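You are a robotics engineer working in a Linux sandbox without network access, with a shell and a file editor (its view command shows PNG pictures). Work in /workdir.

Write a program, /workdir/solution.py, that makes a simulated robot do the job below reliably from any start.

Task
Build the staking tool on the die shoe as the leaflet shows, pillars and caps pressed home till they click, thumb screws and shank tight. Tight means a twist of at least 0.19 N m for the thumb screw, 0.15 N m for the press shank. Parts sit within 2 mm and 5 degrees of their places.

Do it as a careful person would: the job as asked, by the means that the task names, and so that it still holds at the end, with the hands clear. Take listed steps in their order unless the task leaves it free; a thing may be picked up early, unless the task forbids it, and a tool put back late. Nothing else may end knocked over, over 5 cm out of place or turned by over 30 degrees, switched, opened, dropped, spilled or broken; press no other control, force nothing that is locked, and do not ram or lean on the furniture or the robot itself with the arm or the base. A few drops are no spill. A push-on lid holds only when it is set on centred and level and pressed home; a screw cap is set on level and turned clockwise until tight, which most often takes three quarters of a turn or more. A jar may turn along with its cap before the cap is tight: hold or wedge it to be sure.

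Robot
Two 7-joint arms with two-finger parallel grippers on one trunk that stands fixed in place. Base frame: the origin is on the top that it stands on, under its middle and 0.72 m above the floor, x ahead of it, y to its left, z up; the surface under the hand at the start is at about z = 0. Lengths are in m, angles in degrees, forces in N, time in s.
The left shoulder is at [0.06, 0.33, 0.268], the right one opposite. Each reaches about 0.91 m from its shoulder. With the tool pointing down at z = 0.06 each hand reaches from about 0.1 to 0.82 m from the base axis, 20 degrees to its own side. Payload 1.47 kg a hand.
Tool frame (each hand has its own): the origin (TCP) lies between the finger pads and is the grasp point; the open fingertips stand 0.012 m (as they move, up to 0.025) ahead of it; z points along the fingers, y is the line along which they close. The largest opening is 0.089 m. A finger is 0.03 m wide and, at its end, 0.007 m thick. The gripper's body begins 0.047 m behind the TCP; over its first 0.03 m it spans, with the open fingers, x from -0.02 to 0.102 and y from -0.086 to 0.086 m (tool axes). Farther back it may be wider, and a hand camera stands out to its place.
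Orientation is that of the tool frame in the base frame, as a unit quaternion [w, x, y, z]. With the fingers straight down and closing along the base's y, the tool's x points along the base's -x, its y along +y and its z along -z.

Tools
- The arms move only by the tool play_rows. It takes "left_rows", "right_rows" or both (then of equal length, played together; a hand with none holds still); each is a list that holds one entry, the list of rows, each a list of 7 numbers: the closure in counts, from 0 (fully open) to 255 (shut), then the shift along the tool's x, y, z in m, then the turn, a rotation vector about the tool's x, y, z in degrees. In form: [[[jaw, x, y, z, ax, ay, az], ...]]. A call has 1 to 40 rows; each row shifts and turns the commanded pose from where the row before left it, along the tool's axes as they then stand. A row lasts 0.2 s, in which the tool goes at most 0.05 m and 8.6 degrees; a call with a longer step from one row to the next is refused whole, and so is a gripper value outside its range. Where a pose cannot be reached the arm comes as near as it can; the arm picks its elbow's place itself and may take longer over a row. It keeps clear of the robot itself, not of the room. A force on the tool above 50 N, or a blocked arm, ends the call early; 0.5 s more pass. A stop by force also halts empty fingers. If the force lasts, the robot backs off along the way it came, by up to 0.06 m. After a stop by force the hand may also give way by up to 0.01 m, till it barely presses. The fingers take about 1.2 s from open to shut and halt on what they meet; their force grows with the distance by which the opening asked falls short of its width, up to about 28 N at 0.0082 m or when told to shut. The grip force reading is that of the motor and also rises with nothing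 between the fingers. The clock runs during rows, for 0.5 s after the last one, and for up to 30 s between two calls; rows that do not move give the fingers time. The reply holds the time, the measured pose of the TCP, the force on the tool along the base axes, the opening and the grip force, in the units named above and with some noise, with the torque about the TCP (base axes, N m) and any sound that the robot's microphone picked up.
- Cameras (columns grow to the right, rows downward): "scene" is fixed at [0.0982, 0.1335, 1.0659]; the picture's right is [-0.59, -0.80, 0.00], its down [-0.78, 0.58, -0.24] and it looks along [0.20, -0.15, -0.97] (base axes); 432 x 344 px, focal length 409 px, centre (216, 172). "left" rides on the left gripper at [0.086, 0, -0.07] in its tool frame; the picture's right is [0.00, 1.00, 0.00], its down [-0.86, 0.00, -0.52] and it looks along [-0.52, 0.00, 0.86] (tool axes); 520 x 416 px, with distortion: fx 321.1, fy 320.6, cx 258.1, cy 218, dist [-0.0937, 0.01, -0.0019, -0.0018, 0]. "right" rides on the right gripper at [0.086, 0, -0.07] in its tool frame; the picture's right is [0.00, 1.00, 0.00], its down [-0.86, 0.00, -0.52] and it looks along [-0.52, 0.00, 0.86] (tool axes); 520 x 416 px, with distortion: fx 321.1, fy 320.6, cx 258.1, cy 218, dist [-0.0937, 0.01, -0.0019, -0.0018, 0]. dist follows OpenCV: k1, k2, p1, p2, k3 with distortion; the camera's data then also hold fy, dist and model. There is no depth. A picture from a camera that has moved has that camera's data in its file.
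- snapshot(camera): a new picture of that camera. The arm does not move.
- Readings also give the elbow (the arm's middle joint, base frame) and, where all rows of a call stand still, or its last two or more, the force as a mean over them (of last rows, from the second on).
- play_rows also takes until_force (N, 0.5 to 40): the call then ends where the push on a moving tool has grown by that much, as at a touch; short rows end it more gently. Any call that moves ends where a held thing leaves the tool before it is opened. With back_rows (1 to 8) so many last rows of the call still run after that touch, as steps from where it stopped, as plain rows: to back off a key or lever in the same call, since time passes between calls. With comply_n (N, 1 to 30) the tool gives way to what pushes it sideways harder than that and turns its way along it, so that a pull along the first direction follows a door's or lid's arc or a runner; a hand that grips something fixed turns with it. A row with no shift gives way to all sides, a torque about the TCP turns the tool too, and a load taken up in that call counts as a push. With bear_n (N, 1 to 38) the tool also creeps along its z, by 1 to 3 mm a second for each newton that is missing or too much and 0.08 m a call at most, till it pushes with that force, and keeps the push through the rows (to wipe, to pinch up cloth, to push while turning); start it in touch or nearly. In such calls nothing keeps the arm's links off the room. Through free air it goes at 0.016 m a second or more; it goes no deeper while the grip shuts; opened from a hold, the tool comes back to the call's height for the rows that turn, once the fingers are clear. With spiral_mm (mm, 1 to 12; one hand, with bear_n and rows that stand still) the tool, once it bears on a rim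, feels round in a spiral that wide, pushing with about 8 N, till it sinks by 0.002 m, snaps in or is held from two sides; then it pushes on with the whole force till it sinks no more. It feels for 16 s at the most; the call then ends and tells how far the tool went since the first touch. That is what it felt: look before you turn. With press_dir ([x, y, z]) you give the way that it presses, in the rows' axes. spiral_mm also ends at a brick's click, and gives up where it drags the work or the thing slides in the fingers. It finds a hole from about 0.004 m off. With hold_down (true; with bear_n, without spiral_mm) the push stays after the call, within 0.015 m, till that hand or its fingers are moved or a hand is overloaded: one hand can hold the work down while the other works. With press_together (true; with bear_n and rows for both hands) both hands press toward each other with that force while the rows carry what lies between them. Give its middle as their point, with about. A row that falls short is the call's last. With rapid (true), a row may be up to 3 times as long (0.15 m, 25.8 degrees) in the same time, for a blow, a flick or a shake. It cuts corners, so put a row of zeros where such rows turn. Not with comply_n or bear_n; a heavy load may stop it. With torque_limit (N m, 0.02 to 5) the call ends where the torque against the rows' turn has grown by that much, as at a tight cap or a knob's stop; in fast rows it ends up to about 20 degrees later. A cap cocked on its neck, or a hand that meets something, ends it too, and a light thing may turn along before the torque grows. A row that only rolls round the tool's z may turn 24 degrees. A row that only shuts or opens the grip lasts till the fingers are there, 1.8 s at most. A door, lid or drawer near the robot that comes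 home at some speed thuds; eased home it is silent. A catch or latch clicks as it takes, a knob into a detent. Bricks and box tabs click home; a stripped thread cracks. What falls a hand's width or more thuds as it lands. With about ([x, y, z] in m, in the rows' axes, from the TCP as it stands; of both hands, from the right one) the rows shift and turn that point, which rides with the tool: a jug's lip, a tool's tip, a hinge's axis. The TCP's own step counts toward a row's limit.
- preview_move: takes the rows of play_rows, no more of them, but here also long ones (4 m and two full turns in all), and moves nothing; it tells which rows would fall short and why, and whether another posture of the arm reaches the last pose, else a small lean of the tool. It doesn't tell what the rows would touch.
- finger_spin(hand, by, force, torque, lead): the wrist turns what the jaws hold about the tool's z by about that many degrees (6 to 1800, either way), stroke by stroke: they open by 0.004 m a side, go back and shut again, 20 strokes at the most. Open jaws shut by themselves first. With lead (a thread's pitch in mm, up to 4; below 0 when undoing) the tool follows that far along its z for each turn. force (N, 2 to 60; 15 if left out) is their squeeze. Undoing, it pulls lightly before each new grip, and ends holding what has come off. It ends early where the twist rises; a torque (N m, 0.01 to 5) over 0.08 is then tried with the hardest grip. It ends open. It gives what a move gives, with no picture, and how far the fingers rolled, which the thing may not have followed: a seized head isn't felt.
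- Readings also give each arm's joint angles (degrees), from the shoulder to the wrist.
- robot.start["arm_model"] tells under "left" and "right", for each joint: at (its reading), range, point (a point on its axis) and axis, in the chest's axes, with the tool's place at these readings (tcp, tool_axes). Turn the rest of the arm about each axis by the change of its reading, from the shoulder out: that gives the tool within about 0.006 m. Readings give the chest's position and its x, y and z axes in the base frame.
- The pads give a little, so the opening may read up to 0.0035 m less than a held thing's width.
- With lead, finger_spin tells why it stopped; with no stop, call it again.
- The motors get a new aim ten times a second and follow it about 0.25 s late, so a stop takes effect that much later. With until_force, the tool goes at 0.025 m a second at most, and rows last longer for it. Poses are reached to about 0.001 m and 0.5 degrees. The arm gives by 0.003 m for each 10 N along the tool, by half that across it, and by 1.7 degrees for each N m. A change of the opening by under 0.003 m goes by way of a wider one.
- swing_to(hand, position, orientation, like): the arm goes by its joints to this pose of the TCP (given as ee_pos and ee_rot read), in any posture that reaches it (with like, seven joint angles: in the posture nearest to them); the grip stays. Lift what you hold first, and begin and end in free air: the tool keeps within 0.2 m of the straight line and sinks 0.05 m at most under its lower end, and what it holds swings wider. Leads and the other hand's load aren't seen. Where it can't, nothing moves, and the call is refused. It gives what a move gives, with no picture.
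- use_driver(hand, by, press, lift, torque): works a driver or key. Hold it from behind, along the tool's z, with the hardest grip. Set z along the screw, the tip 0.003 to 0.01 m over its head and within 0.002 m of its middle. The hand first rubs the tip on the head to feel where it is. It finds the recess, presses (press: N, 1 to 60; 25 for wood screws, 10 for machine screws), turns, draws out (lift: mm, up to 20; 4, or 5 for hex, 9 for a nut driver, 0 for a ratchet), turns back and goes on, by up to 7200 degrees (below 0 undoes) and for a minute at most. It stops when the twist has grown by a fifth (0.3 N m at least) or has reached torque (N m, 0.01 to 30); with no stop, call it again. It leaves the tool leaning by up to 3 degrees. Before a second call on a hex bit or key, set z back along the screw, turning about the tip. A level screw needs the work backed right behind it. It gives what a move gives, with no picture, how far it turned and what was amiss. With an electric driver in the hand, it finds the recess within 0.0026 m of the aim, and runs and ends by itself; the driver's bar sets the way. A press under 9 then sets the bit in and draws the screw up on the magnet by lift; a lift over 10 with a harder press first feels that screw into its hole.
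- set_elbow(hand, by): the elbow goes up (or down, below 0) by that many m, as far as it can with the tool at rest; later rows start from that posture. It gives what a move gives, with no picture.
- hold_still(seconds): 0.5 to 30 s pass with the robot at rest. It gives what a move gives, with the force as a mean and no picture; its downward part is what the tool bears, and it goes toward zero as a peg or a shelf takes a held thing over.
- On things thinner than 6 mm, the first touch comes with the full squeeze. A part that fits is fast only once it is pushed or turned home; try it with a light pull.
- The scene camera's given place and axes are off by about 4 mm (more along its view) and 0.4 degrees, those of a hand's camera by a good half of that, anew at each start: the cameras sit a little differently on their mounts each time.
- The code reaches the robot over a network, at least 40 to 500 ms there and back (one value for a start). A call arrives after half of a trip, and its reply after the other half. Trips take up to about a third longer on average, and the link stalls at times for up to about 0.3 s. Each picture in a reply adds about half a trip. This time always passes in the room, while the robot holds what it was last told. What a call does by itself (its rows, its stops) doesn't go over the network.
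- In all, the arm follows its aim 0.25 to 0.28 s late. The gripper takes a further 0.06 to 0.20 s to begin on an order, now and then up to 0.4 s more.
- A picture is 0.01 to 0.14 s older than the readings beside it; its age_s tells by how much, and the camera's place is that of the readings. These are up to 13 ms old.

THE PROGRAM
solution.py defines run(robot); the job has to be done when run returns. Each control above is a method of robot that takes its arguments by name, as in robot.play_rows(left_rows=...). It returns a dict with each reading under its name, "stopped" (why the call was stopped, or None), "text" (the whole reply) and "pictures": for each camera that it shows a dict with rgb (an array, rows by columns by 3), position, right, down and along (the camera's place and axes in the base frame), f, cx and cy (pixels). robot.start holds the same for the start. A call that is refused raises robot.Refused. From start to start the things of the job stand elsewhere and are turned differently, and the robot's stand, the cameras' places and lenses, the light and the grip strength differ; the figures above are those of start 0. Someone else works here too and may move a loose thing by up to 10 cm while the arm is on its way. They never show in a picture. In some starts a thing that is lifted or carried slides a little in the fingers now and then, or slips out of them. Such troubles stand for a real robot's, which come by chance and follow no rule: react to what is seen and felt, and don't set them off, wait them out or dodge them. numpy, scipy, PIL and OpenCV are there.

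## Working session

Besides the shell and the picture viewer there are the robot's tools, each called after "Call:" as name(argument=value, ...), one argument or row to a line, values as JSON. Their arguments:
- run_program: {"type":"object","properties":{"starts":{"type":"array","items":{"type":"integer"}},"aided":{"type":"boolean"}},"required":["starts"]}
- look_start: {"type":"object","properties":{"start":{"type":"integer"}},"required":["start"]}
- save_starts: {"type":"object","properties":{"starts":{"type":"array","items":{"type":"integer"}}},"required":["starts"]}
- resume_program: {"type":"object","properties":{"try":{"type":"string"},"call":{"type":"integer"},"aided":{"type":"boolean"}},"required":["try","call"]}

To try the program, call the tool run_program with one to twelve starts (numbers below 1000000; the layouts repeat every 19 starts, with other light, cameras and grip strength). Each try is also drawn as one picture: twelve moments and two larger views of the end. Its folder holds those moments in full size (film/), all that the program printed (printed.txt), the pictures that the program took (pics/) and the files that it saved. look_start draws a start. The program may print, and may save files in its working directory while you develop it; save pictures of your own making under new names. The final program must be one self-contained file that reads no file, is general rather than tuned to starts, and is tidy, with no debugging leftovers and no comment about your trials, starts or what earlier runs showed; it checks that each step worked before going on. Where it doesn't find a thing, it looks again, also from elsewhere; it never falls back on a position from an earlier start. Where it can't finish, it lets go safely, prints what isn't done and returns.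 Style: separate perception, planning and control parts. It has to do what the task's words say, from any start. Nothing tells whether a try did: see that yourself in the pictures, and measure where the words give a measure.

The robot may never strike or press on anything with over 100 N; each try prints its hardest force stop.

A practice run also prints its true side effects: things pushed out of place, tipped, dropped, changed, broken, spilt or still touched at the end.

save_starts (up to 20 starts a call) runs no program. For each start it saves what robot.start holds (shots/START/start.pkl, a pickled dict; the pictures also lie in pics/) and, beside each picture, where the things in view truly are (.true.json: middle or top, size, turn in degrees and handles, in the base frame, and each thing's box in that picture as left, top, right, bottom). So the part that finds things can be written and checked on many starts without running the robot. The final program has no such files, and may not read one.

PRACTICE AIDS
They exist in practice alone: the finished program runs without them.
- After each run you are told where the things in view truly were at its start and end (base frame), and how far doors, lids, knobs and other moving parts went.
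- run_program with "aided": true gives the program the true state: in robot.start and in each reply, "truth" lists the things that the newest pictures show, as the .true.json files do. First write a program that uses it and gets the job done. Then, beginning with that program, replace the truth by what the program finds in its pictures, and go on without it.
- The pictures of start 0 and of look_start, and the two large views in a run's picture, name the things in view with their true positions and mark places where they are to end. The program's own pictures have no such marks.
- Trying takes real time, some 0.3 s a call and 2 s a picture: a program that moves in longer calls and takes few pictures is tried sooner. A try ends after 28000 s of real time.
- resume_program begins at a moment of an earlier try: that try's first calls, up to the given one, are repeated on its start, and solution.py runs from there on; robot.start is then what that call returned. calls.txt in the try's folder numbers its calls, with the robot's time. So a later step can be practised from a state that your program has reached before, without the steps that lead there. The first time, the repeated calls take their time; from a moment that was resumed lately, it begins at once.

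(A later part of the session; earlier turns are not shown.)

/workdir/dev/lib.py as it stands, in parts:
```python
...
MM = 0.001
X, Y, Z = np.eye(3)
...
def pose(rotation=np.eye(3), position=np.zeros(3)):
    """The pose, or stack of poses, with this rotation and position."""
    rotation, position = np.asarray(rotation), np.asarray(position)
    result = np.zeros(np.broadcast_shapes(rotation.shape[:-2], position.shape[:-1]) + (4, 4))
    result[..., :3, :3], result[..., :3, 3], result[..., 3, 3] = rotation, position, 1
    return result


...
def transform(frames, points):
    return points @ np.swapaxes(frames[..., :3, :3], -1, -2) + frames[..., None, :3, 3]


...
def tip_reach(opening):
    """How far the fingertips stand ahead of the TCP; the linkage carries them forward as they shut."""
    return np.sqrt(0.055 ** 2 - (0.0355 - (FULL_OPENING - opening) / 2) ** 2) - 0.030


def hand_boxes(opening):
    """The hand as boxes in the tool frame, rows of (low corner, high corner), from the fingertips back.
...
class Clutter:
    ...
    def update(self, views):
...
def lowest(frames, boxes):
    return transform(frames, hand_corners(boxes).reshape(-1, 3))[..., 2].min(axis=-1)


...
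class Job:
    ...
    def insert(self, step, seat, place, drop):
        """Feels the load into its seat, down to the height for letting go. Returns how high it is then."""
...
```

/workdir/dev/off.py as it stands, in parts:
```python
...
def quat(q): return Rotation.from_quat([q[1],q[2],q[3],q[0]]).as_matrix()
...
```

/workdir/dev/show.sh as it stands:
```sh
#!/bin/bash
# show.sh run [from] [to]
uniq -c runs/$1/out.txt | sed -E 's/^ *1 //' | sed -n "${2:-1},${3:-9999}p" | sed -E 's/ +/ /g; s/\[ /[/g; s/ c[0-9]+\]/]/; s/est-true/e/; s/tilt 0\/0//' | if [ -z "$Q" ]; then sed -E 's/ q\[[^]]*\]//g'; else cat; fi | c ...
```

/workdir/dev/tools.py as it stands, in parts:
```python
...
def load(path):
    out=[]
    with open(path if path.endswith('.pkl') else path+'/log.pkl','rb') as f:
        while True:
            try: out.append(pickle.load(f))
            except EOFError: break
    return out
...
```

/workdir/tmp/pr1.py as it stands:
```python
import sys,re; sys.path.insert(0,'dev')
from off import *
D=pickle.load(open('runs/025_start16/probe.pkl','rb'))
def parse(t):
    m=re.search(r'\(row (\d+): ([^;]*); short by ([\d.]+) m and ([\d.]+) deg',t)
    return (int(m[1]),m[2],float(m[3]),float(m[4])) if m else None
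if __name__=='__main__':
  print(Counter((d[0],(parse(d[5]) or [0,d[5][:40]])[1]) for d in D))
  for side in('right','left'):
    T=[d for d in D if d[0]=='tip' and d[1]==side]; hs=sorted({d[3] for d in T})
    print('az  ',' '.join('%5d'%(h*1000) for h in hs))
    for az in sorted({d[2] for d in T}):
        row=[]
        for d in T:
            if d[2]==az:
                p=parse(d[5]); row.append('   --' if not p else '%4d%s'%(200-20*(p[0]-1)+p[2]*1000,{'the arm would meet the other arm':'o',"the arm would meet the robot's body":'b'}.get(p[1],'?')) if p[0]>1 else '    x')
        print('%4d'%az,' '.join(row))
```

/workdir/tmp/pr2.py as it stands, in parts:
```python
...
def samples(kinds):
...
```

```bash
cd /workdir; for s in 12 18; do echo "== $s"; Q=1 W=170 dev/show.sh 027_start$s | grep -i "trouble\|shove\|relocate punch\|No view\|REFUS\|Stopped\|take_stock" | cut -c1-190 | head -48; done
```

```text
== 12
[98 174s] take_stock 24 views: plate[287 -310 8] t0 plate[430 -303 6] t0
[104 231s] take_stock 24 views: plate[287 -310 8] t0 plate[429 -303 6] t0 spring[306 -97 24] t0 spring[395 -157 24] t0 block[98 84 8] t0 screw[205 47 20] t0 screw[215 181
[545 1094s] relocate punch[152 181 4] t86 moved 0.6 e [-0.5 -0.9 0.1] tilt 86/86
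[578 1154s] relocate punch[153 324 4] t86 moved 0.4 e [-0.3 0.3 0.1] tilt 86/86
[578 1154s] shove r c2.0 lean29 op0 q[74 36 5 108 50 23 30] stroke [-0. 110. 0.]
[592 1197s] relocate punch[153 325 4] t86 moved 41.1 e [0.3 -0.4 0.1] tilt 86/86
[596 1202s] relocate punch[153 324 4] t86 moved 0.2 e [0.2 -0.5 0.1] tilt 86/86
[596 1202s] shove r c4.3 lean29 op0 q[74 49 3 84 38 39 29] stroke [20.7 -77.3 0. ]
Trouble with the staking punch: the pose is out of reach
[604 1227s] relocate punch[153 325 4] t86 moved 0.4 e [-0. -0.3 0.1] tilt 86/86
[604 1227s] shove r c6.0 lean29 op0 q[74 36 5 108 50 23 30] stroke [-0. 110. 0.]
[612 1264s] REFUSED swing_to it found no way there; nothing moved [246.8 311.8 162.3] [68.6 41.5 0.7 69.9 15.6 66.9 93.2] from [72.4 40.2 6.7 99.7 40. 25. 39. ]
[619 1272s] relocate punch[153 325 4] t86 moved 40.9 e [0.1 -0.9 0.1] tilt 86/86
[623 1278s] relocate punch[153 325 4] t86 moved 0.1 e [0.2 -0.8 0.1] tilt 86/86
[624 1288s] shove r c7.1 lean15 op0 q[75 48 1 80 17 57 66] stroke [-0. 110. 0.]
[636 1320s] relocate punch[153 325 4] t86 moved 33.5 e [-0.1 -0.9 0.1] tilt 86/86
[637 1333s] shove l c8.4 lean42 op0 q[-38 -3 0 166 11 60 -68] stroke [-28.4 -106.3 0. ]
[663 1386s] relocate punch[151 321 4] t86 moved 8.5 e [0. -0.8 0.1] tilt 86/86
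[664 1397s] shove l c8.3 lean42 op0 q[50 -4 0 167 -14 59 67] stroke [-0. 110. 0.]
[692 1463s] relocate punch[151 321 4] t86 moved 28.9 e [-0.1 -0.8 0.1] tilt 86/86
[693 1476s] shove r c8.5 lean29 op0 q[74 48 3 85 38 39 29] stroke [20.7 -77.3 0. ]
[694 1481s] REFUSED swing_to it found no way there; nothing moved [156.6 346.8 137.7] [73.7 38. 2.3 84.3 32.8 48.2 36.8] from [71.7 22.5 1.4 102.3 14.5 45.8 123.5]
Trouble with the staking punch: the robot refused: it found no way there; nothing moved
[700 1487s] relocate punch[151 321 4] t86 moved 0.0 e [-0.1 -0.8 0.1] tilt 86/86
[701 1499s] shove r c11.1 lean15 op0 q[75 47 1 82 17 56 66] stroke [-0. 110. 0.]
[703 1508s] REFUSED swing_to it found no way there; nothing moved [162.3 289. 162.3] [75. 37.4 0.8 75.4 14.8 71.6 70.4] from [67.3 31.7 1. 85.6 16.1 61.5 90.7]
Trouble with the staking punch: the robot refused: it found no way there; nothing moved
[709 1514s] relocate punch[151 321 4] t86 moved 0.2 e [-0.1 -1. 0.1] tilt 86/86
[710 1528s] shove r c12.1 lean42 op0 q[72 46 6 93 67 31 -2] stroke [13. -48.3 0. ]
[713 1536s] REFUSED swing_to it found no way there; nothing moved [152.4 346.8 160.4] [71.7 31.7 4.6 95.5 54.4 37.9 14.6] from [70.5 26.1 4. 99.5 35.8 43.3 66.7]
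Trouble with the staking punch: the robot refused: it found no way there; nothing moved
[719 1544s] relocate punch[151 321 4] t86 moved 0.1 e [-0. -1. 0.1] tilt 86/86
[720 1557s] shove l c12.2 lean42 op0 q[50 -4 0 167 -13 59 67] stroke [-0. 80. 0.]
[748 1624s] relocate punch[151 321 4] t86 moved 25.0 e [-0.4 -1.2 0.1] tilt 86/86
[749 1637s] shove r c12.4 lean29 op0 q[74 35 5 109 50 23 29] stroke [-0. 110. 0.]
[762 1672s] relocate punch[151 321 4] t86 moved 34.9 e [-0.3 -0.5 0.1] tilt 86/86
[764 1691s] shove l c12.7 lean42 op0 q[-37 -4 0 166 12 59 -68] stroke [-20.7 -77.3 0. ]
[790 1750s] relocate punch[147 306 4] t86 moved 4.1 e [-0.2 -0.5 0.1] tilt 86/86
[791 1766s] shove r c8.0 lean29 op0 q[76 41 6 101 39 15 56] stroke [-12.9 -48.3 0. ]
[792 1774s] REFUSED swing_to it found no way there; nothing moved [159.3 328.8 137.7] [77.3 29. 2.7 102.4 28.5 25.5 67.6] from [73.7 14.3 -1.7 114.1 17.1 42.8 120.5]
Trouble with the staking punch: the robot refused: it found no way there; nothing moved
[799 1782s] relocate punch[147 307 4] t86 moved 0.3 e [0. -0.4 0.1] tilt 86/86
[800 1800s] shove r c11.9 lean29 op0 q[76 41 6 101 39 15 56] stroke [-12.9 -48.3 0. ]
[801 1808s] REFUSED swing_to it found no way there; nothing moved [182.6 357.2 138.6] [71.6 42.6 3.7 75.5 24.2 53.2 63.4] from [67.1 50.7 2.1 53.1 12.2 81.9 66.2]
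Trouble with the staking punch: the robot refused: it found no way there; nothing moved
[807 1815s] relocate punch[147 307 4] t86 moved 0.3 e [-0.3 -0.4 0.1] tilt 86/86
[808 1829s] shove r c16.0 lean15 op0 q[76 44 1 87 17 54 65] stroke [-0. 80. 0.]
[810 1844s] REFUSED swing_to it found no way there; nothing moved [157.9 274. 187.3] [75. 32.8 0.7 78.8 14.8 72.8 70.7] from [74.4 12.9 -2.5 111. 15.9 47.2 121.9]
== 18
[93 165s] take_stock 24 views: plate[312 37 8] t0 plate[242 -139 6] t0
[100 232s] take_stock 24 views: plate[314 36 8] t0 plate[242 -141 6] t0 spring[465 -261 24] t0 spring[299 -328 24] t0 block[135 -144 8] t0 screw[340 160 20] t0 screw[305 
[113 262s] relocate punch[222 224 4] t86 moved 0.3 e [-1. 0.6 0.1] tilt 86/86
[113 262s] shove r c1.0 lean0 op0 q[71 36 0 101 0 43 -19] stroke [-80. 0. 0.]
[127 300s] relocate punch[213 226 4] t86 moved 6.5 e [-0.7 1.2 0.1] tilt 86/86
[127 300s] shove r c2.8 lean0 op0 q[71 36 0 102 0 42 161] stroke [-80. 0. 0.]
[539 1164s] relocate punch[333 530 4] t86 moved 1.6 e [-0.3 -1. 0.1] tilt 86/86
[563 1211s] relocate punch[439 502 4] t86 moved 2.3 e [-1.6 0.5 0.1] tilt 86/86
[650 1374s] take_stock 18 views: punch[191 235 4] t86
[662 1403s] relocate punch[191 234 4] t86 moved 1.5 e [0. -0.3 0.1] tilt 86/86
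[663 1420s] shove NONE
Trouble with the staking punch: there is no way to grip it or to push it
[668 1427s] relocate punch[191 236 4] t86 moved 2.1 e [0.5 1.7 0.1] tilt 86/86
[669 1437s] shove NONE
Trouble with the staking punch: there is no way to grip it or to push it
[675 1450s] relocate punch[192 236 4] t86 moved 0.1 e [0.5 1.7 0.1] tilt 86/86
[676 1465s] shove NONE
Trouble with the staking punch: there is no way to grip it or to push it
[681 1473s] relocate punch[191 234 4] t86 moved 1.8 e [-0.2 0.1 0.1] tilt 86/86
[682 1488s] shove NONE
Trouble with the staking punch: there is no way to grip it or to push it
[735 1581s] take_stock 18 views: 
[780 1665s] take_stock 18 views: punch[191 234 4] t86
[788 1682s] relocate punch[192 236 4] t86 moved 1.6 e [0.8 1.9 0.1] tilt 86/86
[790 1701s] shove NONE
Trouble with the staking punch: there is no way to grip it or to push it
[795 1707s] relocate punch[191 236 4] t86 moved 0.3 e [0.5 1.8 0.1] tilt 86/86
[796 1721s] shove NONE
Trouble with the staking punch: there is no way to grip it or to push it
[802 1733s] relocate punch[191 236 4] t86 moved 0.1 e [0.5 1.7 0.1] tilt 86/86
[803 1750s] shove NONE
Trouble with the staking punch: there is no way to grip it or to push it
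[808 1756s] relocate punch[191 236 4] t86 moved 0.1 e [0.4 1.6 0.1] tilt 86/86
[809 1775s] shove NONE
Trouble with the staking punch: there is no way to grip it or to push it
[862 1863s] take_stock 18 views: 
[908 1947s] take_stock 18 views: punch[191 235 4] t86
[915 1967s] relocate punch[192 235 4] t86 moved 0.7 e [0.5 1.4 0.1] tilt 86/86
[915 1967s] shove NONE
Trouble with the staking punch: there is no way to grip it or to push it
[921 1988s] relocate punch[191 236 4] t86 moved 0.2 e [0.4 1.6 0.1] tilt 86/86
[921 1988s] shove NONE
Trouble with the staking punch: there is no way to grip it or to push it
[926 2011s] relocate punch[191 236 4] t86 moved 0.0 e [0.4 1.6 0.1] tilt 86/86
[926 2011s] shove NONE
Trouble with the staking punch: there is no way to grip it or to push it
[932 2034s] relocate punch[191 236 4] t86 moved 0.1 e [0.4 1.7 0.1] tilt 86/86
[932 2034s] shove NONE
```

```bash
cd /workdir; export OMP_NUM_THREADS=1 OPENBLAS_NUM_THREADS=1; cat > tmp/calls.py <<'E'
import sys; sys.path.insert(0,'/workdir/dev')
from off import *
log=load('runs/'+sys.argv[1])
for a in sys.argv[2:]:
  lo,hi=map(int,a.split('-'))
  for i in range(lo,hi+1):
    n,k,r=log[i]; side='left' if 'left_rows' in k or k.get('hand')=='left' else 'right'
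    if side+'_ee_pos' not in r or n in('snapshot','preview_move'): print(i,n); continue
    f=pose(quat(r[side+'_ee_rot']),r[side+'_ee_pos']); op=r[side+'_opening']
    print(i,'%.0fs'%r['time_s'],n,side[0],len(k.get(side+'_rows',[[]])[0]),'uf',k.get('until_force'),'tip',(transform(f,tip_reach(op)*Z[None])[0]*1000).round(1),'low %.1f'%(lowest(f,hand_boxes(op)[:1])*1000),'op %.0f'%(op*1000),'F',r[side+'_force'],(r['stopped'] or '')[:60],r.get('heard') or '')
E
python tmp/calls.py 027_start12 579-590 604-612 638-658; python tmp/calls.py 027_start18 114-142
```

```text
579 1169s play_rows r 1 uf None tip [203.8 235.7 135.7] low 131.7 op 0 F [-0.9, -1.1, -0.5]  
580 1171s swing_to r 0 uf None tip [154.1 291.2 115.9] low 109.5 op 0 F [0.3, 0.4, -0.4]  
581 preview_move
582 1176s play_rows r 22 uf 5 tip [156.1 290.9   7.8] low 1.4 op 0 F [0.5, 0.2, 0.1]  
583 1185s play_rows r 40 uf 3.118312764179292 tip [154.3 330.2   9.3] low 2.9 op 0 F [-0.7, -1.1, 0.4]  
584 1187s play_rows r 40 uf 3.118312764179292 tip [154.5 332.6   9.6] low 3.2 op 0 F [0.2, -1.7, 2.6] stopped in row 4 (right hand): the force on the tool changed 
585 1188s play_rows r 1 uf None tip [154.  326.2   8.6] low 2.1 op 0 F [0.0, 1.1, 2.4]  
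586 1190s play_rows r 6 uf None tip [153.5 325.9  10.1] low 3.7 op 0 F [0.2, 0.4, 0.4]  
587 1192s swing_to r 0 uf None tip [240.7 314.6 138.7] low 134.8 op 0 F [0.7, 0.3, 0.5]  
588 1194s play_rows r 1 uf None tip [243.4 313.  150.4] low 146.2 op 89 F [-0.2, 0.6, 0.2]  
589 preview_move
590 snapshot
604 snapshot
605 1242s play_rows r 1 uf None tip [204.1 236.  136. ] low 132.2 op 0 F [-0.2, 0.8, 0.7]  
606 1245s swing_to r 0 uf None tip [153.7 291.8 116.4] low 110.0 op 0 F [0.5, -0.5, -0.1]  
607 preview_move
608 1250s play_rows r 22 uf 5 tip [156.5 291.5   8.6] low 2.2 op 0 F [-0.1, 0.1, -0.2]  
609 1259s play_rows r 40 uf 3.118312764179292 tip [155.1 330.5   8.6] low 2.2 op 0 F [0.7, 0.3, 1.3]  
610 1260s play_rows r 40 uf 3.118312764179292 tip [155.4 332.8   9.1] low 2.7 op 0 F [0.4, -0.1, 0.0] stopped in row 4 (right hand): the force on the tool changed 
611 1261s play_rows r 1 uf None tip [155.7 328.1   8.3] low 1.9 op 0 F [0.2, 0.5, 0.9]  
612 1264s play_rows r 6 uf None tip [155.8 326.9  15.9] low 9.5 op 0 F [-0.6, 0.1, 0.1]  
638 1338s swing_to r 0 uf None tip [406.9  57.9 206.2] low 192.9 op 89 F [0.1, 0.0, 0.0]  
639 1339s swing_to r 0 uf None tip [ 531.  -163.5  268. ] low 250.7 op 89 F [1.2, 0.7, 1.0]  
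640 1341s swing_to r 0 uf None tip [ 524.7 -404.4  319.4] low 305.7 op 89 F [0.5, -0.2, -0.1]  
641 1343s swing_to r 0 uf None tip [ 407.6 -598.2  350.7] low 346.8 op 89 F [0.1, 0.7, -0.9]  
642 1345s swing_to r 0 uf None tip [ 258.7 -776.9  359.6] low 357.1 op 89 F [0.8, 0.7, -1.0]  
643 1347s play_rows l 1 uf None tip [258.9 777.8 347.5] low 347.0 op 0 F [-0.4, -0.1, -0.1]  
644 1349s swing_to l 0 uf None tip [295.5 660.6 193. ] low 191.1 op 0 F [0.6, 0.1, 0.2]  
645 1351s swing_to l 0 uf None tip [261.8 509.8 138.7] low 135.0 op 0 F [0.9, -0.2, 0.9]  
646 1352s swing_to l 0 uf None tip [156.5 356.7 142.4] low 134.9 op 0 F [-0.5, 0.1, -1.1]  
647 preview_move
648 1359s play_rows l 27 uf 5 tip [158.3 358.6   9.7] low 2.2 op 0 F [0.4, -0.4, 0.3]  
649 1363s play_rows l 40 uf 3.118312764179292 tip [155.4 344.   10.9] low 3.4 op 0 F [-0.6, -0.9, 0.6] stopped in row 16 (left hand): the force on the tool changed 
650 1364s play_rows l 1 uf None tip [156.5 349.3  10.2] low 2.7 op 0 F [0.1, 0.3, -0.4]  
651 1366s play_rows l 6 uf None tip [157.5 349.  142.9] low 135.4 op 0 F [0.0, -0.5, -0.6]  
652 1368s swing_to l 0 uf None tip [261.7 503.8 138.3] low 134.4 op 0 F [-0.7, 0.2, -0.3]  
653 1370s swing_to l 0 uf None tip [297.6 656.8 191.3] low 189.3 op 0 F [-0.1, 0.4, 0.2]  
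654 1372s swing_to l 0 uf None tip [258.9 777.7 348.2] low 347.8 op 0 F [0.4, 0.6, -0.2]  
655 1374s play_rows l 1 uf None tip [259.  777.4 360.1] low 357.4 op 89 F [0.7, -0.2, 0.1]  
656 1376s swing_to r 0 uf None tip [ 401.6 -602.6  351.5] low 348.5 op 89 F [-0.3, 0.5, -0.2]  
657 1378s swing_to r 0 uf None tip [ 519.8 -419.1  319.8] low 306.0 op 89 F [-0.1, -0.5, 0.0]  
658 1380s swing_to r 0 uf None tip [ 535.7 -184.5  269.3] low 252.1 op 89 F [0.3, 0.0, 0.0]  
114 274s play_rows r 1 uf None tip [245.9 208.7 121.6] low 121.6 op 89 F [0.7, -0.5, 0.6]  
115 276s play_rows r 1 uf None tip [245.9 208.8 109.3] low 109.3 op 0 F [-0.1, 0.2, 0.3]  
116 280s swing_to r 0 uf None tip [250.9 218.  109.6] low 109.6 op 0 F [0.0, -0.1, -0.7]  
117 preview_move
118 285s play_rows r 22 uf 5 tip [250.8 217.2   2.8] low 2.8 op 0 F [-0.2, 0.1, 0.3]  
119 289s play_rows r 40 uf 3.118312764179292 tip [236.3 217.1   2.7] low 2.7 op 0 F [-0.5, -1.2, 0.8] stopped in row 17 (right hand): the force on the tool change 
120 290s play_rows r 1 uf None tip [242.7 217.8   2.6] low 2.6 op 0 F [-0.1, -0.3, 0.0]  
121 292s play_rows r 5 uf None tip [243.1 216.7 110.1] low 110.1 op 0 F [-0.2, 0.1, 0.0]  
122 294s swing_to r 0 uf None tip [221.2 247.9 109.8] low 109.8 op 0 F [0.0, 0.7, 0.0]  
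123 296s play_rows r 1 uf None tip [221.2 248.  122.2] low 122.2 op 88 F [-0.2, 0.7, -0.7]  
124 preview_move
125 snapshot
126 300s swing_to r 0 uf None tip [231.8 209.1 110.4] low 110.3 op 88 F [-0.2, 0.0, 0.7]  
127 snapshot
128 314s play_rows r 1 uf None tip [231.7 209.4 122.5] low 122.4 op 88 F [0.7, 0.2, -0.1]  
129 316s play_rows r 1 uf None tip [231.9 209.3 110.2] low 110.2 op 0 F [0.1, 0.3, 0.5]  
130 318s swing_to r 0 uf None tip [244.5 216.7 109.6] low 109.6 op 0 F [-0.3, 0.0, 0.2]  
131 preview_move
132 324s play_rows r 22 uf 5 tip [243.8 217.4   1.5] low 1.5 op 0 F [0.1, 0.0, 0.1]  
133 332s play_rows r 40 uf 3.118312764179292 tip [204.5 216.8   2.5] low 2.5 op 0 F [0.1, 0.3, 0.0]  
134 341s play_rows r 40 uf 3.118312764179292 tip [164.  216.7   2.4] low 2.4 op 0 F [0.5, 0.7, 0.4]  
135 342s play_rows r 1 uf 3.118312764179292 tip [163.1 216.4   2.2] low 2.2 op 0 F [0.3, -0.1, 0.2]  
136 343s play_rows r 1 uf None tip [168.2 217.5   2.2] low 2.2 op 0 F [0.1, -0.1, -0.1]  
137 348s play_rows r 5 uf None tip [169.  216.3 110.4] low 110.4 op 0 F [-0.2, 0.6, -0.7]  
138 351s swing_to r 0 uf None tip [319.7 -12.7 112.3] low 110.0 op 0 F [-0.1, 0.1, 0.1]  
139 353s swing_to r 0 uf None tip [ 441.1 -182.1  180.5] low 177.2 op 0 F [-0.3, -0.9, 0.7]  
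140 355s swing_to r 0 uf None tip [ 446.4 -388.8  265.1] low 262.4 op 0 F [0.3, -0.6, -0.3]  
141 357s swing_to r 0 uf None tip [ 346.  -550.8  323.7] low 321.2 op 0 F [0.0, 0.3, 0.2]  
142 359s swing_to r 0 uf None tip [ 260.1 -777.2  348.1] low 347.6 op 0 F [-0.6, 1.0, -0.4]  
```

```bash
cd /workdir; export OMP_NUM_THREADS=1 OPENBLAS_NUM_THREADS=1; cat tmp/c6.py; python tmp/c6.py 027_start12 027_start2 027_start17 027_start10 | cut -c1-260 | head -50; for s in 2 17 10 4; do echo "== $s"; Q=1 W=170 dev/show.sh 027_start$s | grep -i "trouble\|shove\|No view\|REFUS\|Stopped" | cut -c1-170 | head -40; done
```

```text
import sys,glob; sys.path.insert(0,'dev')
from off import *
for run in sys.argv[1:]:
    with open(f'runs/{run}/log.pkl','rb') as f:
        i=0; last={}
        while True:
            try: n,k,r=pickle.load(f)
            except EOFError: break
            last.update(r)
            if n=='preview_move' and 'fall short' in r['text']:
                s='left' if 'left_rows' in k else 'right'
                print(run,i,s,np.array(last[s+'_ee_pos'])*1000,last[s+'_joint angles'],len(k[s+'_rows'][0]),'|',r['text'][:330].replace('\n',' '))
            i+=1
027_start12 599 right [159.5 350.4 137.7] [73.5, 38.8, 2.4, 83.1, 32.3, 48.5, 37.3] 3 | right hand would fall short: row 1, 2, 3 (row 1: the arm would meet the robot's body; short by 0.01 m and 0.0 degrees; another posture of the arm reaches the last pose)
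027_start12 695 right [205.5 256.9 159.1] [71.7, 22.5, 1.4, 102.3, 14.5, 45.8, 123.5] 14 | right hand would fall short: row 11, 12, 13, 14 (row 11: the arm would meet the other arm; short by 0.008 m and 6.0 degrees; no clear posture reaches the last pose from 
027_start12 704 right [244.8 266.8 163.1] [67.3, 31.7, 1.0, 85.6, 16.1, 61.5, 90.7] 6 | right hand would fall short: row 6 (row 6: the arm would meet the other arm; short by 0.014 m and 5.0 degrees; no clear posture reaches the last pose from here; it does wit
027_start12 714 right [167.3 299.1 163.6] [70.5, 26.1, 4.0, 99.5, 35.8, 43.3, 66.7] 7 | right hand would fall short: row 2, 3, 4, 5, 6, 7 (row 2: the arm would meet the other arm; short by 0.003 m and 2.0 degrees; no clear posture reaches the last pose from he
027_start12 793 right [200.2 209.  159. ] [73.7, 14.3, -1.7, 114.1, 17.1, 42.8, 120.5] 9 | right hand would fall short: row 8, 9 (row 8: the arm would meet the other arm; short by 0.01 m and 4.0 degrees; no clear posture reaches the last pose from here; it doe
027_start12 802 right [254.8 306.4 160. ] [67.1, 50.7, 2.1, 53.1, 12.2, 81.9, 66.2] 3 | right hand would fall short: row 2, 3 (row 2: the arm would meet the other arm; short by 0.012 m and 2.0 degrees; no clear posture reaches the last pose from here; it does 
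027_start12 811 right [200.7 213.6 187.6] [74.4, 12.9, -2.5, 111.0, 15.9, 47.2, 121.9] 11 | right hand would fall short: row 11 (row 11: the arm would meet the other arm; short by 0.007 m and 5.0 degrees; no clear posture reaches the last pose from here; it do
027_start12 820 right [254.7 307.2 159.9] [67.3, 50.6, 1.6, 53.4, 12.9, 81.6, 65.9] 3 | right hand would fall short: row 2, 3 (row 2: the arm would meet the other arm; short by 0.01 m and 2.0 degrees; no clear posture reaches the last pose from here; it does w
027_start2 196 right [106.8  72.5 148.2] [65.3, -6.1, 18.1, 137.4, 1.8, 48.6, -48.1] 9 | right hand would fall short: row 9 (row 9: the arm would meet the other arm; short by 0.008 m and 5.0 degrees; no clear posture reaches the last pose from here; it does wi
027_start2 491 right [427.5  84.4 227.5] [33.1, 15.8, 15.7, 98.0, -0.5, 65.6, 67.1] 8 | right hand would fall short: row 8 (row 8: the arm would meet the other arm; short by 0.018 m and 1.0 degrees; no clear posture reaches the last pose from here; it does wit
027_start2 492 right [427.5  84.4 227.5] [33.1, 15.8, 15.7, 98.0, -0.5, 65.6, 67.1] 8 | right hand would fall short: row 8 (row 8: the arm would meet the other arm; short by 0.029 m and 2.0 degrees; no clear posture reaches the last pose from here; it does wit
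027_start2 498 right [236.2 250.4 160. ] [66.6, 34.5, 2.0, 80.2, 13.5, 71.5, 63.4] 5 | right hand would fall short: row 3, 4, 5 (row 3: the arm would meet the other arm; short by 0.016 m and 4.0 degrees; no clear posture reaches the last pose from here; it doe
027_start2 528 right [133.7 216.5 138.9] [67.6, 13.1, 9.7, 122.9, 42.6, 32.1, 47.2] 2 | right hand would fall short: row 2 (row 2: the arm would meet the other arm; short by 0.005 m and 1.0 degrees; no clear posture reaches the last pose from here; it does wit
027_start2 557 right [237.2 250.3 159.7] [66.7, 34.6, 1.8, 80.1, 13.6, 71.5, 63.4] 5 | right hand would fall short: row 3, 4, 5 (row 3: the arm would meet the other arm; short by 0.008 m and 2.0 degrees; no clear posture reaches the last pose from here; it doe
027_start2 587 right [236.6 250.  162.1] [66.7, 34.2, 1.9, 80.2, 13.4, 71.6, 63.3] 16 | right hand would fall short: row 5, 6, 7, 8, 9, 10 (row 5: the arm would meet the other arm; short by 0.006 m and 4.0 degrees; no clear posture reaches the last pose from h
027_start17 164 right [140.2 262.9 139.2] [70.5, 27.2, 3.2, 99.7, 35.4, 53.9, 77.6] 3 | right hand would fall short: row 2, 3 (row 2: the arm would meet the robot's body; short by 0.032 m and 0.0 degrees; no clear posture reaches the last pose from here; it do
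027_start17 226 right [138.2 260.3 138.7] [73.9, 19.7, 4.0, 113.9, 41.1, 32.9, 97.9] 3 | right hand would fall short: row 2 (row 2: the arm would meet the robot's body; short by 0.029 m and 0.0 degrees; another posture of the arm reaches the last pose)
027_start17 237 right [142.  264.9 139.1] [70.0, 37.8, 2.8, 80.8, 27.6, 73.9, 59.8] 3 | right hand would fall short: row 2, 3 (row 2: the arm would meet the robot's body; short by 0.032 m and 0.0 degrees; no clear posture reaches the last pose from here)
027_start17 249 right [137.6 259.  163.5] [74.9, 14.2, 6.5, 120.1, 31.7, 21.7, 127.2] 4 | right hand would fall short: row 2, 3, 4 (row 2: the arm would meet the robot's body; short by 0.004 m and 0.0 degrees; no clear posture reaches the last pose from here; 
027_start17 362 right [140.2 262.7 138.9] [70.6, 26.2, 3.4, 101.5, 36.4, 51.7, 79.2] 3 | right hand would fall short: row 2, 3 (row 2: the arm would meet the robot's body; short by 0.032 m and 0.0 degrees; no clear posture reaches the last pose from here; it d
027_start17 376 right [152.2 295.  134.7] [79.9, 23.2, 1.8, 125.2, 0.3, -10.6, 105.5] 3 | right hand would fall short: row 1, 2, 3 (row 1: the arm would meet the robot's body; short by 0.01 m and 0.0 degrees; another posture of the arm reaches the last pose)
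027_start17 391 right [141.3 263.7 138.8] [69.7, 35.1, 3.0, 85.6, 29.5, 69.5, 63.4] 3 | right hand would fall short: row 2, 3 (row 2: the arm would meet the robot's body; short by 0.032 m and 0.0 degrees; no clear posture reaches the last pose from here; it do
027_start17 406 right [130.9 211.  138.4] [69.0, 10.6, 9.6, 128.3, 64.5, 25.9, 35.2] 4 | right hand would fall short: row 4 (row 4: the arm would meet the robot's body; short by 0.01 m and 2.0 degrees; no clear posture reaches the last pose from here; it does 
027_start17 514 right [164.4 214.4 162.5] [76.2, 13.1, 0.0, 115.4, 15.6, 41.7, 125.2] 2 | right hand would fall short: row 2 (row 2: the arm would meet the other arm; short by 0.009 m and 1.0 degrees; no clear posture reaches the last pose from here; it does w
027_start17 530 right [151.3 295.5 134.8] [77.9, 23.3, 6.2, 124.8, 12.8, -10.7, 93.6] 3 | right hand would fall short: row 1, 2, 3 (row 1: the arm would meet the robot's body; short by 0.012 m and 0.0 degrees; another posture of the arm reaches the last pose)
027_start17 545 right [136.5 259.8 139. ] [78.9, 16.6, 4.2, 122.1, 32.8, 14.9, 132.1] 3 | right hand would fall short: row 2, 3 (row 2: the arm would meet the robot's body; short by 0.032 m and 0.0 degrees; no clear posture reaches the last pose from here; it 
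027_start17 562 right [129.1 211.8 163. ] [72.8, 7.5, 5.3, 128.2, 60.5, 28.2, 40.2] 4 | right hand would fall short: row 4 (row 4: the arm would meet the robot's body; short by 0.019 m and 4.0 degrees; no clear posture reaches the last pose from here; it does 
== 2
Trouble with the staking punch: the hand met something on its way down
[120 285s] shove r c0.7 lean0 op0 q[49 24 0 122 0 34 49] stroke [0. 80. 0.]
[135 329s] shove NONE
Trouble with the staking punch: there is no way to grip it or to push it
[140 364s] shove NONE
Trouble with the staking punch: there is no way to grip it or to push it
[189 459s] REFUSED swing_to it found no way there; nothing moved [151.4 162.1 133.5] [79.5 12.3 0. 118.2 -0. 49.5 49.5] from [34. 9.7 16.4 113.4 -0.1 56.1 20.3]
[195 468s] REFUSED swing_to it found no way there; nothing moved [99. 148. 147.5] [85.4 7.4 0. 122.1 -0. 50.5 -94.6] from [65.3 -6.1 18.1 137.4 1.8 48.6 -48.1]
No view from there: the robot refused: it found no way there; nothing moved
[482 1014s] shove NONE
Trouble with the staking punch: there is no way to grip it or to push it
[490 1035s] REFUSED swing_to it found no way there; nothing moved [183.9 217.8 182.5] [77.3 19.7 0. 99.2 -0. 61.1 107.3] from [33.1 15.8 15.7 98. -0.5 65.6 67.1]
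No view from there: the robot refused: it found no way there; nothing moved
[491 1035s] REFUSED swing_to it found no way there; nothing moved [192.5 250. 182.5] [77.2 26.2 -0. 89.5 -0. 64.3 77.2] from [33.1 15.8 15.7 98. -0.5 65.6 67.1]
No view from there: the robot refused: it found no way there; nothing moved
[497 1046s] REFUSED swing_to it found no way there; nothing moved [148. 242.3 139.4] [71.6 24.8 1.4 102. 31.4 55.1 76.3] from [66.6 34.5 2. 80.2 13.5 71.5 63.4]
Trouble with the staking punch: the robot refused: it found no way there; nothing moved
[512 1083s] shove NONE
Trouble with the staking punch: there is no way to grip it or to push it
[524 1116s] shove r c3.6 lean29 op0 q[76 31 8 118 58 9 38] stroke [-20.8 -77.3 0. ]
[527 1135s] REFUSED swing_to it found no way there; nothing moved [147. 252.6 138.1] [76.6 16.5 4.1 121. 35.8 20. 60.6] from [67.6 13.1 9.7 122.9 42.6 32.1 47.2]
Trouble with the staking punch: the robot refused: it found no way there; nothing moved
[543 1174s] shove NONE
Trouble with the staking punch: there is no way to grip it or to push it
[556 1216s] REFUSED swing_to it found no way there; nothing moved [148.1 242.4 139.4] [71.6 24.8 1.4 102. 31.4 55.1 76.3] from [66.7 34.6 1.8 80.1 13.6 71.5 63.4]
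Trouble with the staking punch: the robot refused: it found no way there; nothing moved
[571 1258s] shove NONE
Trouble with the staking punch: there is no way to grip it or to push it
[584 1299s] shove r c3.4 lean29 op0 q[76 32 3 112 48 35 132] stroke [80. -0. 0.]
[586 1307s] REFUSED swing_to it found no way there; nothing moved [104.8 238.7 163.1] [75.7 17.3 1.8 110.8 37.1 47.8 146.3] from [66.7 34.2 1.9 80.2 13.4 71.6 63.3]
Trouble with the staking punch: the robot refused: it found no way there; nothing moved
[689 1510s] shove NONE
Trouble with the staking punch: there is no way to grip it or to push it
[742 1635s] shove NONE
Trouble with the staking punch: there is no way to grip it or to push it
[748 1670s] shove NONE
Trouble with the staking punch: there is no way to grip it or to push it
[753 1694s] shove NONE
Trouble with the staking punch: there is no way to grip it or to push it
[850 1908s] shove NONE
== 17
Trouble with the dowel pin: the pose is out of reach
Trouble with the dowel pin: the pose is out of reach
Trouble with the dowel pin: the pose is out of reach
Trouble with the dowel pin: the pose is out of reach
Trouble with the dowel pin: the pose is out of reach
[371 791s] shove r c2.8 lean42 op0 q[78 40 4 122 2 -24 102] stroke [-55. -95.3 0. ]
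Trouble with the dowel pin: the pose is out of reach
Trouble with the dowel pin: the pose is out of reach
[401 920s] shove r c3.9 lean42 op0 q[73 38 8 106 91 17 -13] stroke [0. -80. 0.]
[405 943s] REFUSED swing_to it found no way there; nothing moved [150. 299.5 135.3] [73.2 23.8 7.4 112.3 69.6 20.2 11.5] from [69. 10.6 9.6 128.3 64.5 25.9 35.2]
Trouble with the dowel pin: the robot refused: it found no way there; nothing moved
[513 1174s] REFUSED swing_to it found no way there; nothing moved [137.7 261.9 162.8] [79. 20.6 0.5 104.5 14.7 45.1 125.6] from [76.2 13.1 0. 115.4 15.6 41.7 125.2]
Trouble with the dowel pin: the robot refused: it found no way there; nothing moved
[525 1232s] shove r c7.8 lean42 op0 q[78 40 4 122 2 -24 102] stroke [-40. -69.3 0. ]
Trouble with the dowel pin: the pose is out of reach
Trouble with the dowel pin: the pose is out of reach
[557 1377s] shove r c9.0 lean42 op0 q[74 38 8 107 92 17 -13] stroke [0. -80. 0.]
[561 1387s] REFUSED swing_to it found no way there; nothing moved [145.9 299. 160.3] [73.5 20.8 7.2 113. 64.8 21.2 17.2] from [72.8 7.5 5.3 128.2 60.5 28.2 40.2]
Trouble with the dowel pin: the robot refused: it found no way there; nothing moved
== 10
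Trouble with the die spring: stopped in row 1 (left hand): the held thing left the tool; the commanded pose is now the measured one
Trouble with the die spring: stopped (left hand): the held thing left the tool; the commanded pose is now the measured one
Trouble with the die spring: stopped (left hand): the held thing left the tool; the commanded pose is now the measured one
Trouble with the backing plate: stopped in row 6 (left hand): the held thing left the tool; the commanded pose is now the measured one
== 4
Trouble with the press shank: the fingers didn't close on it as expected
```

```bash
cd /workdir; export OMP_NUM_THREADS=1 OPENBLAS_NUM_THREADS=1; cat > tmp/pr5.py <<'E'
import sys; sys.path.insert(0,'tmp')
import pr1; from pr2 import *
import pr2
D25=pr2.D; pr2.D=pickle.load(open('runs/026_start16/probe.pkl','rb'))
S=[s for s in pr2.samples(('cross',)) if s[5]<1.5]; print(len(S))
sh=CH['left'].shoulder
F=np.array([s[0] for s in S]); op=np.array([s[1] for s in S]); body=np.array([s[4] for s in S])
def env(p,name,m=None):
    W=transform(F,np.array(p,float).reshape(-1,3)*MM); r=np.linalg.norm(W[...,:2]-sh[:2],axis=-1).min(1)*1000
    if m is not None: r=r[m]
    print(name,np.percentile(r,[0,2,5,10,20,30,50]).round())
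for z in (20,0,-20,-40,-60,-80,-100,-120,-140,-160,-200,-260): env([0,0,z],'axis %d'%z)
for y in (30,50,70):
  for z in (-30,-50,-70,-90): env([[0,y,z],[0,-y,z]],'side %d %d'%(y,z))
for p in ([86,0,-70],[93,0,-85],[60,0,-110]): env(p,'cam %s'%p)
E
python tmp/pr5.py; sed -i "s/len(k\[s+'_rows'\]\[0\]),'|',r\['text'\]\[:330\]/'other',last[{'left':'right','right':'left'}[s]+'_joint angles'][:3],'op',last[s+'_opening'],'|',r['text'][28:130]/" tmp/c6.py; python tmp/c6.py 027_start12 027_start2 027_start17 | cut -c1-250
```

```text
379
axis 20 [ 67.  73.  76.  80.  85.  91. 107.]
axis 0 [ 80.  85.  86.  90.  96. 100. 111.]
axis -20 [ 92.  96.  98. 100. 105. 109. 115.]
axis -40 [ 99. 104. 107. 110. 113. 116. 122.]
axis -60 [106. 111. 115. 117. 120. 123. 129.]
axis -80 [110. 116. 119. 122. 124. 128. 136.]
axis -100 [114. 118. 121. 123. 128. 133. 145.]
axis -120 [117. 119. 122. 126. 131. 137. 153.]
axis -140 [118. 120. 123. 127. 134. 141. 161.]
axis -160 [117. 122. 124. 129. 136. 145. 168.]
axis -200 [115. 122. 127. 132. 142. 156. 180.]
axis -260 [113. 123. 130. 136. 151. 168. 198.]
side 30 -30 [ 76.  81.  83.  86.  91.  94. 102.]
side 30 -50 [ 85.  89.  90.  93.  96. 100. 108.]
side 30 -70 [ 88.  93.  95.  97. 102. 106. 116.]
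side 30 -90 [ 89.  95.  97. 100. 107. 112. 122.]
side 50 -30 [62. 65. 68. 71. 77. 82. 95.]
side 50 -50 [ 65.  72.  74.  77.  83.  87. 100.]
side 50 -70 [ 68.  74.  79.  82.  87.  94. 108.]
side 50 -90 [ 70.  76.  81.  85.  93. 100. 116.]
side 70 -30 [42. 48. 53. 56. 64. 70. 91.]
side 70 -50 [46. 52. 57. 62. 69. 77. 96.]
side 70 -70 [ 48.  54.  63.  67.  75.  84. 103.]
side 70 -90 [ 50.  56.  66.  71.  79.  90. 111.]
cam [86, 0, -70] [ 74.  79.  82.  86.  90.  98. 144.]
cam [93, 0, -85] [ 75.  79.  81.  84.  90. 102. 148.]
cam [60, 0, -110] [ 90.  98. 106. 110. 116. 123. 147.]
027_start12 599 right [159.5 350.4 137.7] [73.5, 38.8, 2.4, 83.1, 32.3, 48.5, 37.3] other [-147.7, -0.1, 81.6] op 0.0002 |  row 1, 2, 3 (row 1: the arm would meet the robot's body; short by 0.01 m and 0.0 degrees; another pos
027_start12 695 right [205.5 256.9 159.1] [71.7, 22.5, 1.4, 102.3, 14.5, 45.8, 123.5] other [-109.0, 0.3, 43.1] op 0.0 |  row 11, 12, 13, 14 (row 11: the arm would meet the other arm; short by 0.008 m and 6.0 degrees; no cl
027_start12 704 right [244.8 266.8 163.1] [67.3, 31.7, 1.0, 85.6, 16.1, 61.5, 90.7] other [-109.0, 0.3, 43.1] op 0.0 |  row 6 (row 6: the arm would meet the other arm; short by 0.014 m and 5.0 degrees; no clear posture re
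027_start12 714 right [167.3 299.1 163.6] [70.5, 26.1, 4.0, 99.5, 35.8, 43.3, 66.7] other [-109.0, 0.2, 43.1] op 0.0 |  row 2, 3, 4, 5, 6, 7 (row 2: the arm would meet the other arm; short by 0.003 m and 2.0 degrees; no c
027_start12 793 right [200.2 209.  159. ] [73.7, 14.3, -1.7, 114.1, 17.1, 42.8, 120.5] other [-110.2, -0.2, 44.1] op 0.0 |  row 8, 9 (row 8: the arm would meet the other arm; short by 0.01 m and 4.0 degrees; no clear posture 
027_start12 802 right [254.8 306.4 160. ] [67.1, 50.7, 2.1, 53.1, 12.2, 81.9, 66.2] other [-110.2, -0.2, 44.1] op 0.0 |  row 2, 3 (row 2: the arm would meet the other arm; short by 0.012 m and 2.0 degrees; no clear posture
027_start12 811 right [200.7 213.6 187.6] [74.4, 12.9, -2.5, 111.0, 15.9, 47.2, 121.9] other [-110.2, -0.2, 44.0] op 0.0 |  row 11 (row 11: the arm would meet the other arm; short by 0.007 m and 5.0 degrees; no clear posture 
027_start12 820 right [254.7 307.2 159.9] [67.3, 50.6, 1.6, 53.4, 12.9, 81.6, 65.9] other [-110.2, -0.2, 44.0] op 0.0001 |  row 2, 3 (row 2: the arm would meet the other arm; short by 0.01 m and 2.0 degrees; no clear posture 
027_start2 196 right [106.8  72.5 148.2] [65.3, -6.1, 18.1, 137.4, 1.8, 48.6, -48.1] other [-17.2, 0.0, -48.9] op 0.0889 |  row 9 (row 9: the arm would meet the other arm; short by 0.008 m and 5.0 degrees; no clear posture re
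027_start2 491 right [427.5  84.4 227.5] [33.1, 15.8, 15.7, 98.0, -0.5, 65.6, 67.1] other [-71.3, 0.0, 5.3] op 0.0887 |  row 8 (row 8: the arm would meet the other arm; short by 0.018 m and 1.0 degrees; no clear posture re
027_start2 492 right [427.5  84.4 227.5] [33.1, 15.8, 15.7, 98.0, -0.5, 65.6, 67.1] other [-71.3, 0.0, 5.3] op 0.0887 |  row 8 (row 8: the arm would meet the other arm; short by 0.029 m and 2.0 degrees; no clear posture re
027_start2 498 right [236.2 250.4 160. ] [66.6, 34.5, 2.0, 80.2, 13.5, 71.5, 63.4] other [-71.3, 0.0, 5.3] op 0.0235 |  row 3, 4, 5 (row 3: the arm would meet the other arm; short by 0.016 m and 4.0 degrees; no clear post
027_start2 528 right [133.7 216.5 138.9] [67.6, 13.1, 9.7, 122.9, 42.6, 32.1, 47.2] other [-69.5, 0.3, 3.6] op 0.0001 |  row 2 (row 2: the arm would meet the other arm; short by 0.005 m and 1.0 degrees; no clear posture re
027_start2 557 right [237.2 250.3 159.7] [66.7, 34.6, 1.8, 80.1, 13.6, 71.5, 63.4] other [-74.3, 0.0, 8.4] op 0.0234 |  row 3, 4, 5 (row 3: the arm would meet the other arm; short by 0.008 m and 2.0 degrees; no clear post
027_start2 587 right [236.6 250.  162.1] [66.7, 34.2, 1.9, 80.2, 13.4, 71.6, 63.3] other [-75.9, 0.1, 10.0] op 0.0 |  row 5, 6, 7, 8, 9, 10 (row 5: the arm would meet the other arm; short by 0.006 m and 4.0 degrees; no 
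027_start17 164 right [140.2 262.9 139.2] [70.5, 27.2, 3.2, 99.7, 35.4, 53.9, 77.6] other [-146.1, 1.0, 80.9] op 0.0213 |  row 2, 3 (row 2: the arm would meet the robot's body; short by 0.032 m and 0.0 degrees; no clear post
027_start17 226 right [138.2 260.3 138.7] [73.9, 19.7, 4.0, 113.9, 41.1, 32.9, 97.9] other [-120.3, -0.2, 54.2] op 0.0216 |  row 2 (row 2: the arm would meet the robot's body; short by 0.029 m and 0.0 degrees; another posture 
027_start17 237 right [142.  264.9 139.1] [70.0, 37.8, 2.8, 80.8, 27.6, 73.9, 59.8] other [-120.2, -0.1, 54.2] op 0.022 |  row 2, 3 (row 2: the arm would meet the robot's body; short by 0.032 m and 0.0 degrees; no clear post
027_start17 249 right [137.6 259.  163.5] [74.9, 14.2, 6.5, 120.1, 31.7, 21.7, 127.2] other [-120.2, -0.1, 54.2] op 0.0215 |  row 2, 3, 4 (row 2: the arm would meet the robot's body; short by 0.004 m and 0.0 degrees; no clear p
027_start17 362 right [140.2 262.7 138.9] [70.6, 26.2, 3.4, 101.5, 36.4, 51.7, 79.2] other [-111.9, 0.0, 45.9] op 0.0218 |  row 2, 3 (row 2: the arm would meet the robot's body; short by 0.032 m and 0.0 degrees; no clear post
027_start17 376 right [152.2 295.  134.7] [79.9, 23.2, 1.8, 125.2, 0.3, -10.6, 105.5] other [-111.9, 0.0, 45.9] op 0.0 |  row 1, 2, 3 (row 1: the arm would meet the robot's body; short by 0.01 m and 0.0 degrees; another pos
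027_start17 391 right [141.3 263.7 138.8] [69.7, 35.1, 3.0, 85.6, 29.5, 69.5, 63.4] other [-111.9, 0.0, 45.9] op 0.0214 |  row 2, 3 (row 2: the arm would meet the robot's body; short by 0.032 m and 0.0 degrees; no clear post
027_start17 406 right [130.9 211.  138.4] [69.0, 10.6, 9.6, 128.3, 64.5, 25.9, 35.2] other [-111.9, 0.0, 45.9] op 0.0002 |  row 4 (row 4: the arm would meet the robot's body; short by 0.01 m and 2.0 degrees; no clear posture 
027_start17 514 right [164.4 214.4 162.5] [76.2, 13.1, 0.0, 115.4, 15.6, 41.7, 125.2] other [-104.9, -0.2, 39.1] op 0.0217 |  row 2 (row 2: the arm would meet the other arm; short by 0.009 m and 1.0 degrees; no clear posture re
027_start17 530 right [151.3 295.5 134.8] [77.9, 23.3, 6.2, 124.8, 12.8, -10.7, 93.6] other [-104.9, -0.1, 39.1] op 0.0001 |  row 1, 2, 3 (row 1: the arm would meet the robot's body; short by 0.012 m and 0.0 degrees; another po
027_start17 545 right [136.5 259.8 139. ] [78.9, 16.6, 4.2, 122.1, 32.8, 14.9, 132.1] other [-104.9, -0.1, 39.0] op 0.0219 |  row 2, 3 (row 2: the arm would meet the robot's body; short by 0.032 m and 0.0 degrees; no clear post
027_start17 562 right [129.1 211.8 163. ] [72.8, 7.5, 5.3, 128.2, 60.5, 28.2, 40.2] other [-104.9, -0.1, 39.0] op 0.0 |  row 4 (row 4: the arm would meet the robot's body; short by 0.019 m and 4.0 degrees; no clear posture
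```

```bash
cd /workdir; export OMP_NUM_THREADS=1 OPENBLAS_NUM_THREADS=1; cat > tmp/c9.py <<'E'
import sys,glob; sys.path.insert(0,'dev')
from off import *
np.set_printoptions(precision=0)
for run in sys.argv[1:]:
    with open(f'runs/{run}/log.pkl','rb') as f:
        i=0; last={}; hist=[]; c=0
        while c<7:
            try: n,k,r=pickle.load(f)
            except EOFError: break
            last.update(r)
            if n=='swing_to':
                hist.append('%d %s like %s got %s t%.1f'%(i,k['hand'][0],np.array(k['like']),np.array(last[k['hand']+'_joint angles']),r['time_s']))
                if k['like'][0]<-150 and k['hand']=='left': print('\n'.join(hist[-4:])); print(); c+=1
            i+=1
E
python tmp/c9.py 027_start2
```

```text
17 l like [-25. -40.  23. 123.  20.  85. -58.] got [-22. -39.  22. 123.  19.  84. -57.] t28.2
18 l like [-78. -49.  37. 121.  32.  94. -90.] got [-79. -49.  38. 121.  33.  94. -91.] t30.2
19 l like [-115.  -54.   42.  120.   37.  100. -116.] got [-108.  -50.   40.  121.   32.   96. -111.] t31.7
20 l like [-156.   -0.   90.   94.   -0.   83.  -96.] got [-149.    1.   83.   94.   -1.   83.  -96.] t33.6

110 l like [ -34.   15.   25.  126.   49.   68. -140.] got [ -34.   15.   24.  125.   49.   68. -140.] t267.4
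111 l like [ -75.   11.   46.  115.   33.   72. -126.] got [ -73.   11.   44.  115.   34.   73. -126.] t269.3
112 l like [-115.    6.   68.  105.   16.   78. -111.] got [-111.    5.   63.  104.   18.   78. -112.] t271.7
113 l like [-156.    0.   90.   94.    0.   83.  -96.] got [-142.   -1.   76.   94.    1.   83.  -97.] t273.3

181 l like [-35.   0.  39. 123.   0.  56. -36.] got [ 20.   0. -17. 123.   0.  56. -36.] t439.3
182 l like [-76.  -0.  56. 113.   0.  65. -56.] got [  8.   0. -28. 113.   0.  65. -56.] t442.1
183 l like [-116.    0.   73.  104.    0.   74.  -76.] got [ -5.   0. -38. 103.   0.  74. -76.] t445.3
184 l like [-156.    0.   90.   94.    0.   83.  -96.] got [-17.  -0. -49.  94.  -0.  83. -96.] t449.1

288 l like [-12.   3.  24. 115.   7.  60. -43.] got [-11.   3.  22. 115.   7.  60. -43.] t626.2
289 l like [-66.  -9.  46. 113.  17.  70. -70.] got [-62.  -8.  42. 113.  16.  70. -69.] t628.2
290 l like [-123.  -34.   58.  109.   36.   88. -106.] got [-125.  -35.   59.  108.   38.   89. -108.] t630.3
291 l like [-156.    0.   90.   94.    0.   83.  -96.] got [-146.    2.   82.   93.   -2.   84.  -94.] t632.9

410 l like [-32.   1.  38. 117.   0.  60. -60.] got [ -4.   1.  10. 117.   1.  60. -61.] t854.2
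411 l like [-74.   1.  56. 110.  -0.  68. -72.] got [-16.   0.  -2. 110.   1.  68. -73.] t857.2
412 l like [-115.    0.   73.  102.   -0.   75.  -84.] got [-28.   0. -14. 102.   1.  75. -84.] t860.0
413 l like [-156.    0.   90.   94.    0.   83.  -96.] got [-115.    0.   49.   94.   -0.   83.  -96.] t863.5

483 l like [-12.  -3.  25. 129.   0.  53. -62.] got [  1.  -3.  12. 129.  -0.  53. -61.] t1020.3
484 l like [-60.  -2.  47. 117.   0.  63. -73.] got [-50.  -2.  37. 117.  -0.  63. -73.] t1022.3
485 l like [-108.   -1.   68.  106.    0.   73.  -85.] got [-60.  -0.  21. 106.  -1.  73. -84.] t1025.0
486 l like [-156.    0.   90.   94.    0.   83.  -96.] got [-71.  -0.   5.  94.   0.  83. -96.] t1027.7

513 l like [-11.  -3.  24. 129.   0.  54. -62.] got [ -1.  -3.  14. 129.  -0.  54. -61.] t1095.6
514 l like [-59.  -2.  46. 117.   0.  63. -73.] got [-48.  -2.  35. 117.  -0.  64. -73.] t1097.6
515 l like [-108.   -1.   68.  106.    0.   73.  -85.] got [-58.  -0.  19. 105.  -1.  74. -84.] t1100.3
516 l like [-156.    0.   90.   94.    0.   83.  -96.] got [-70.   0.   4.  94.   0.  83. -96.] t1103.0
```

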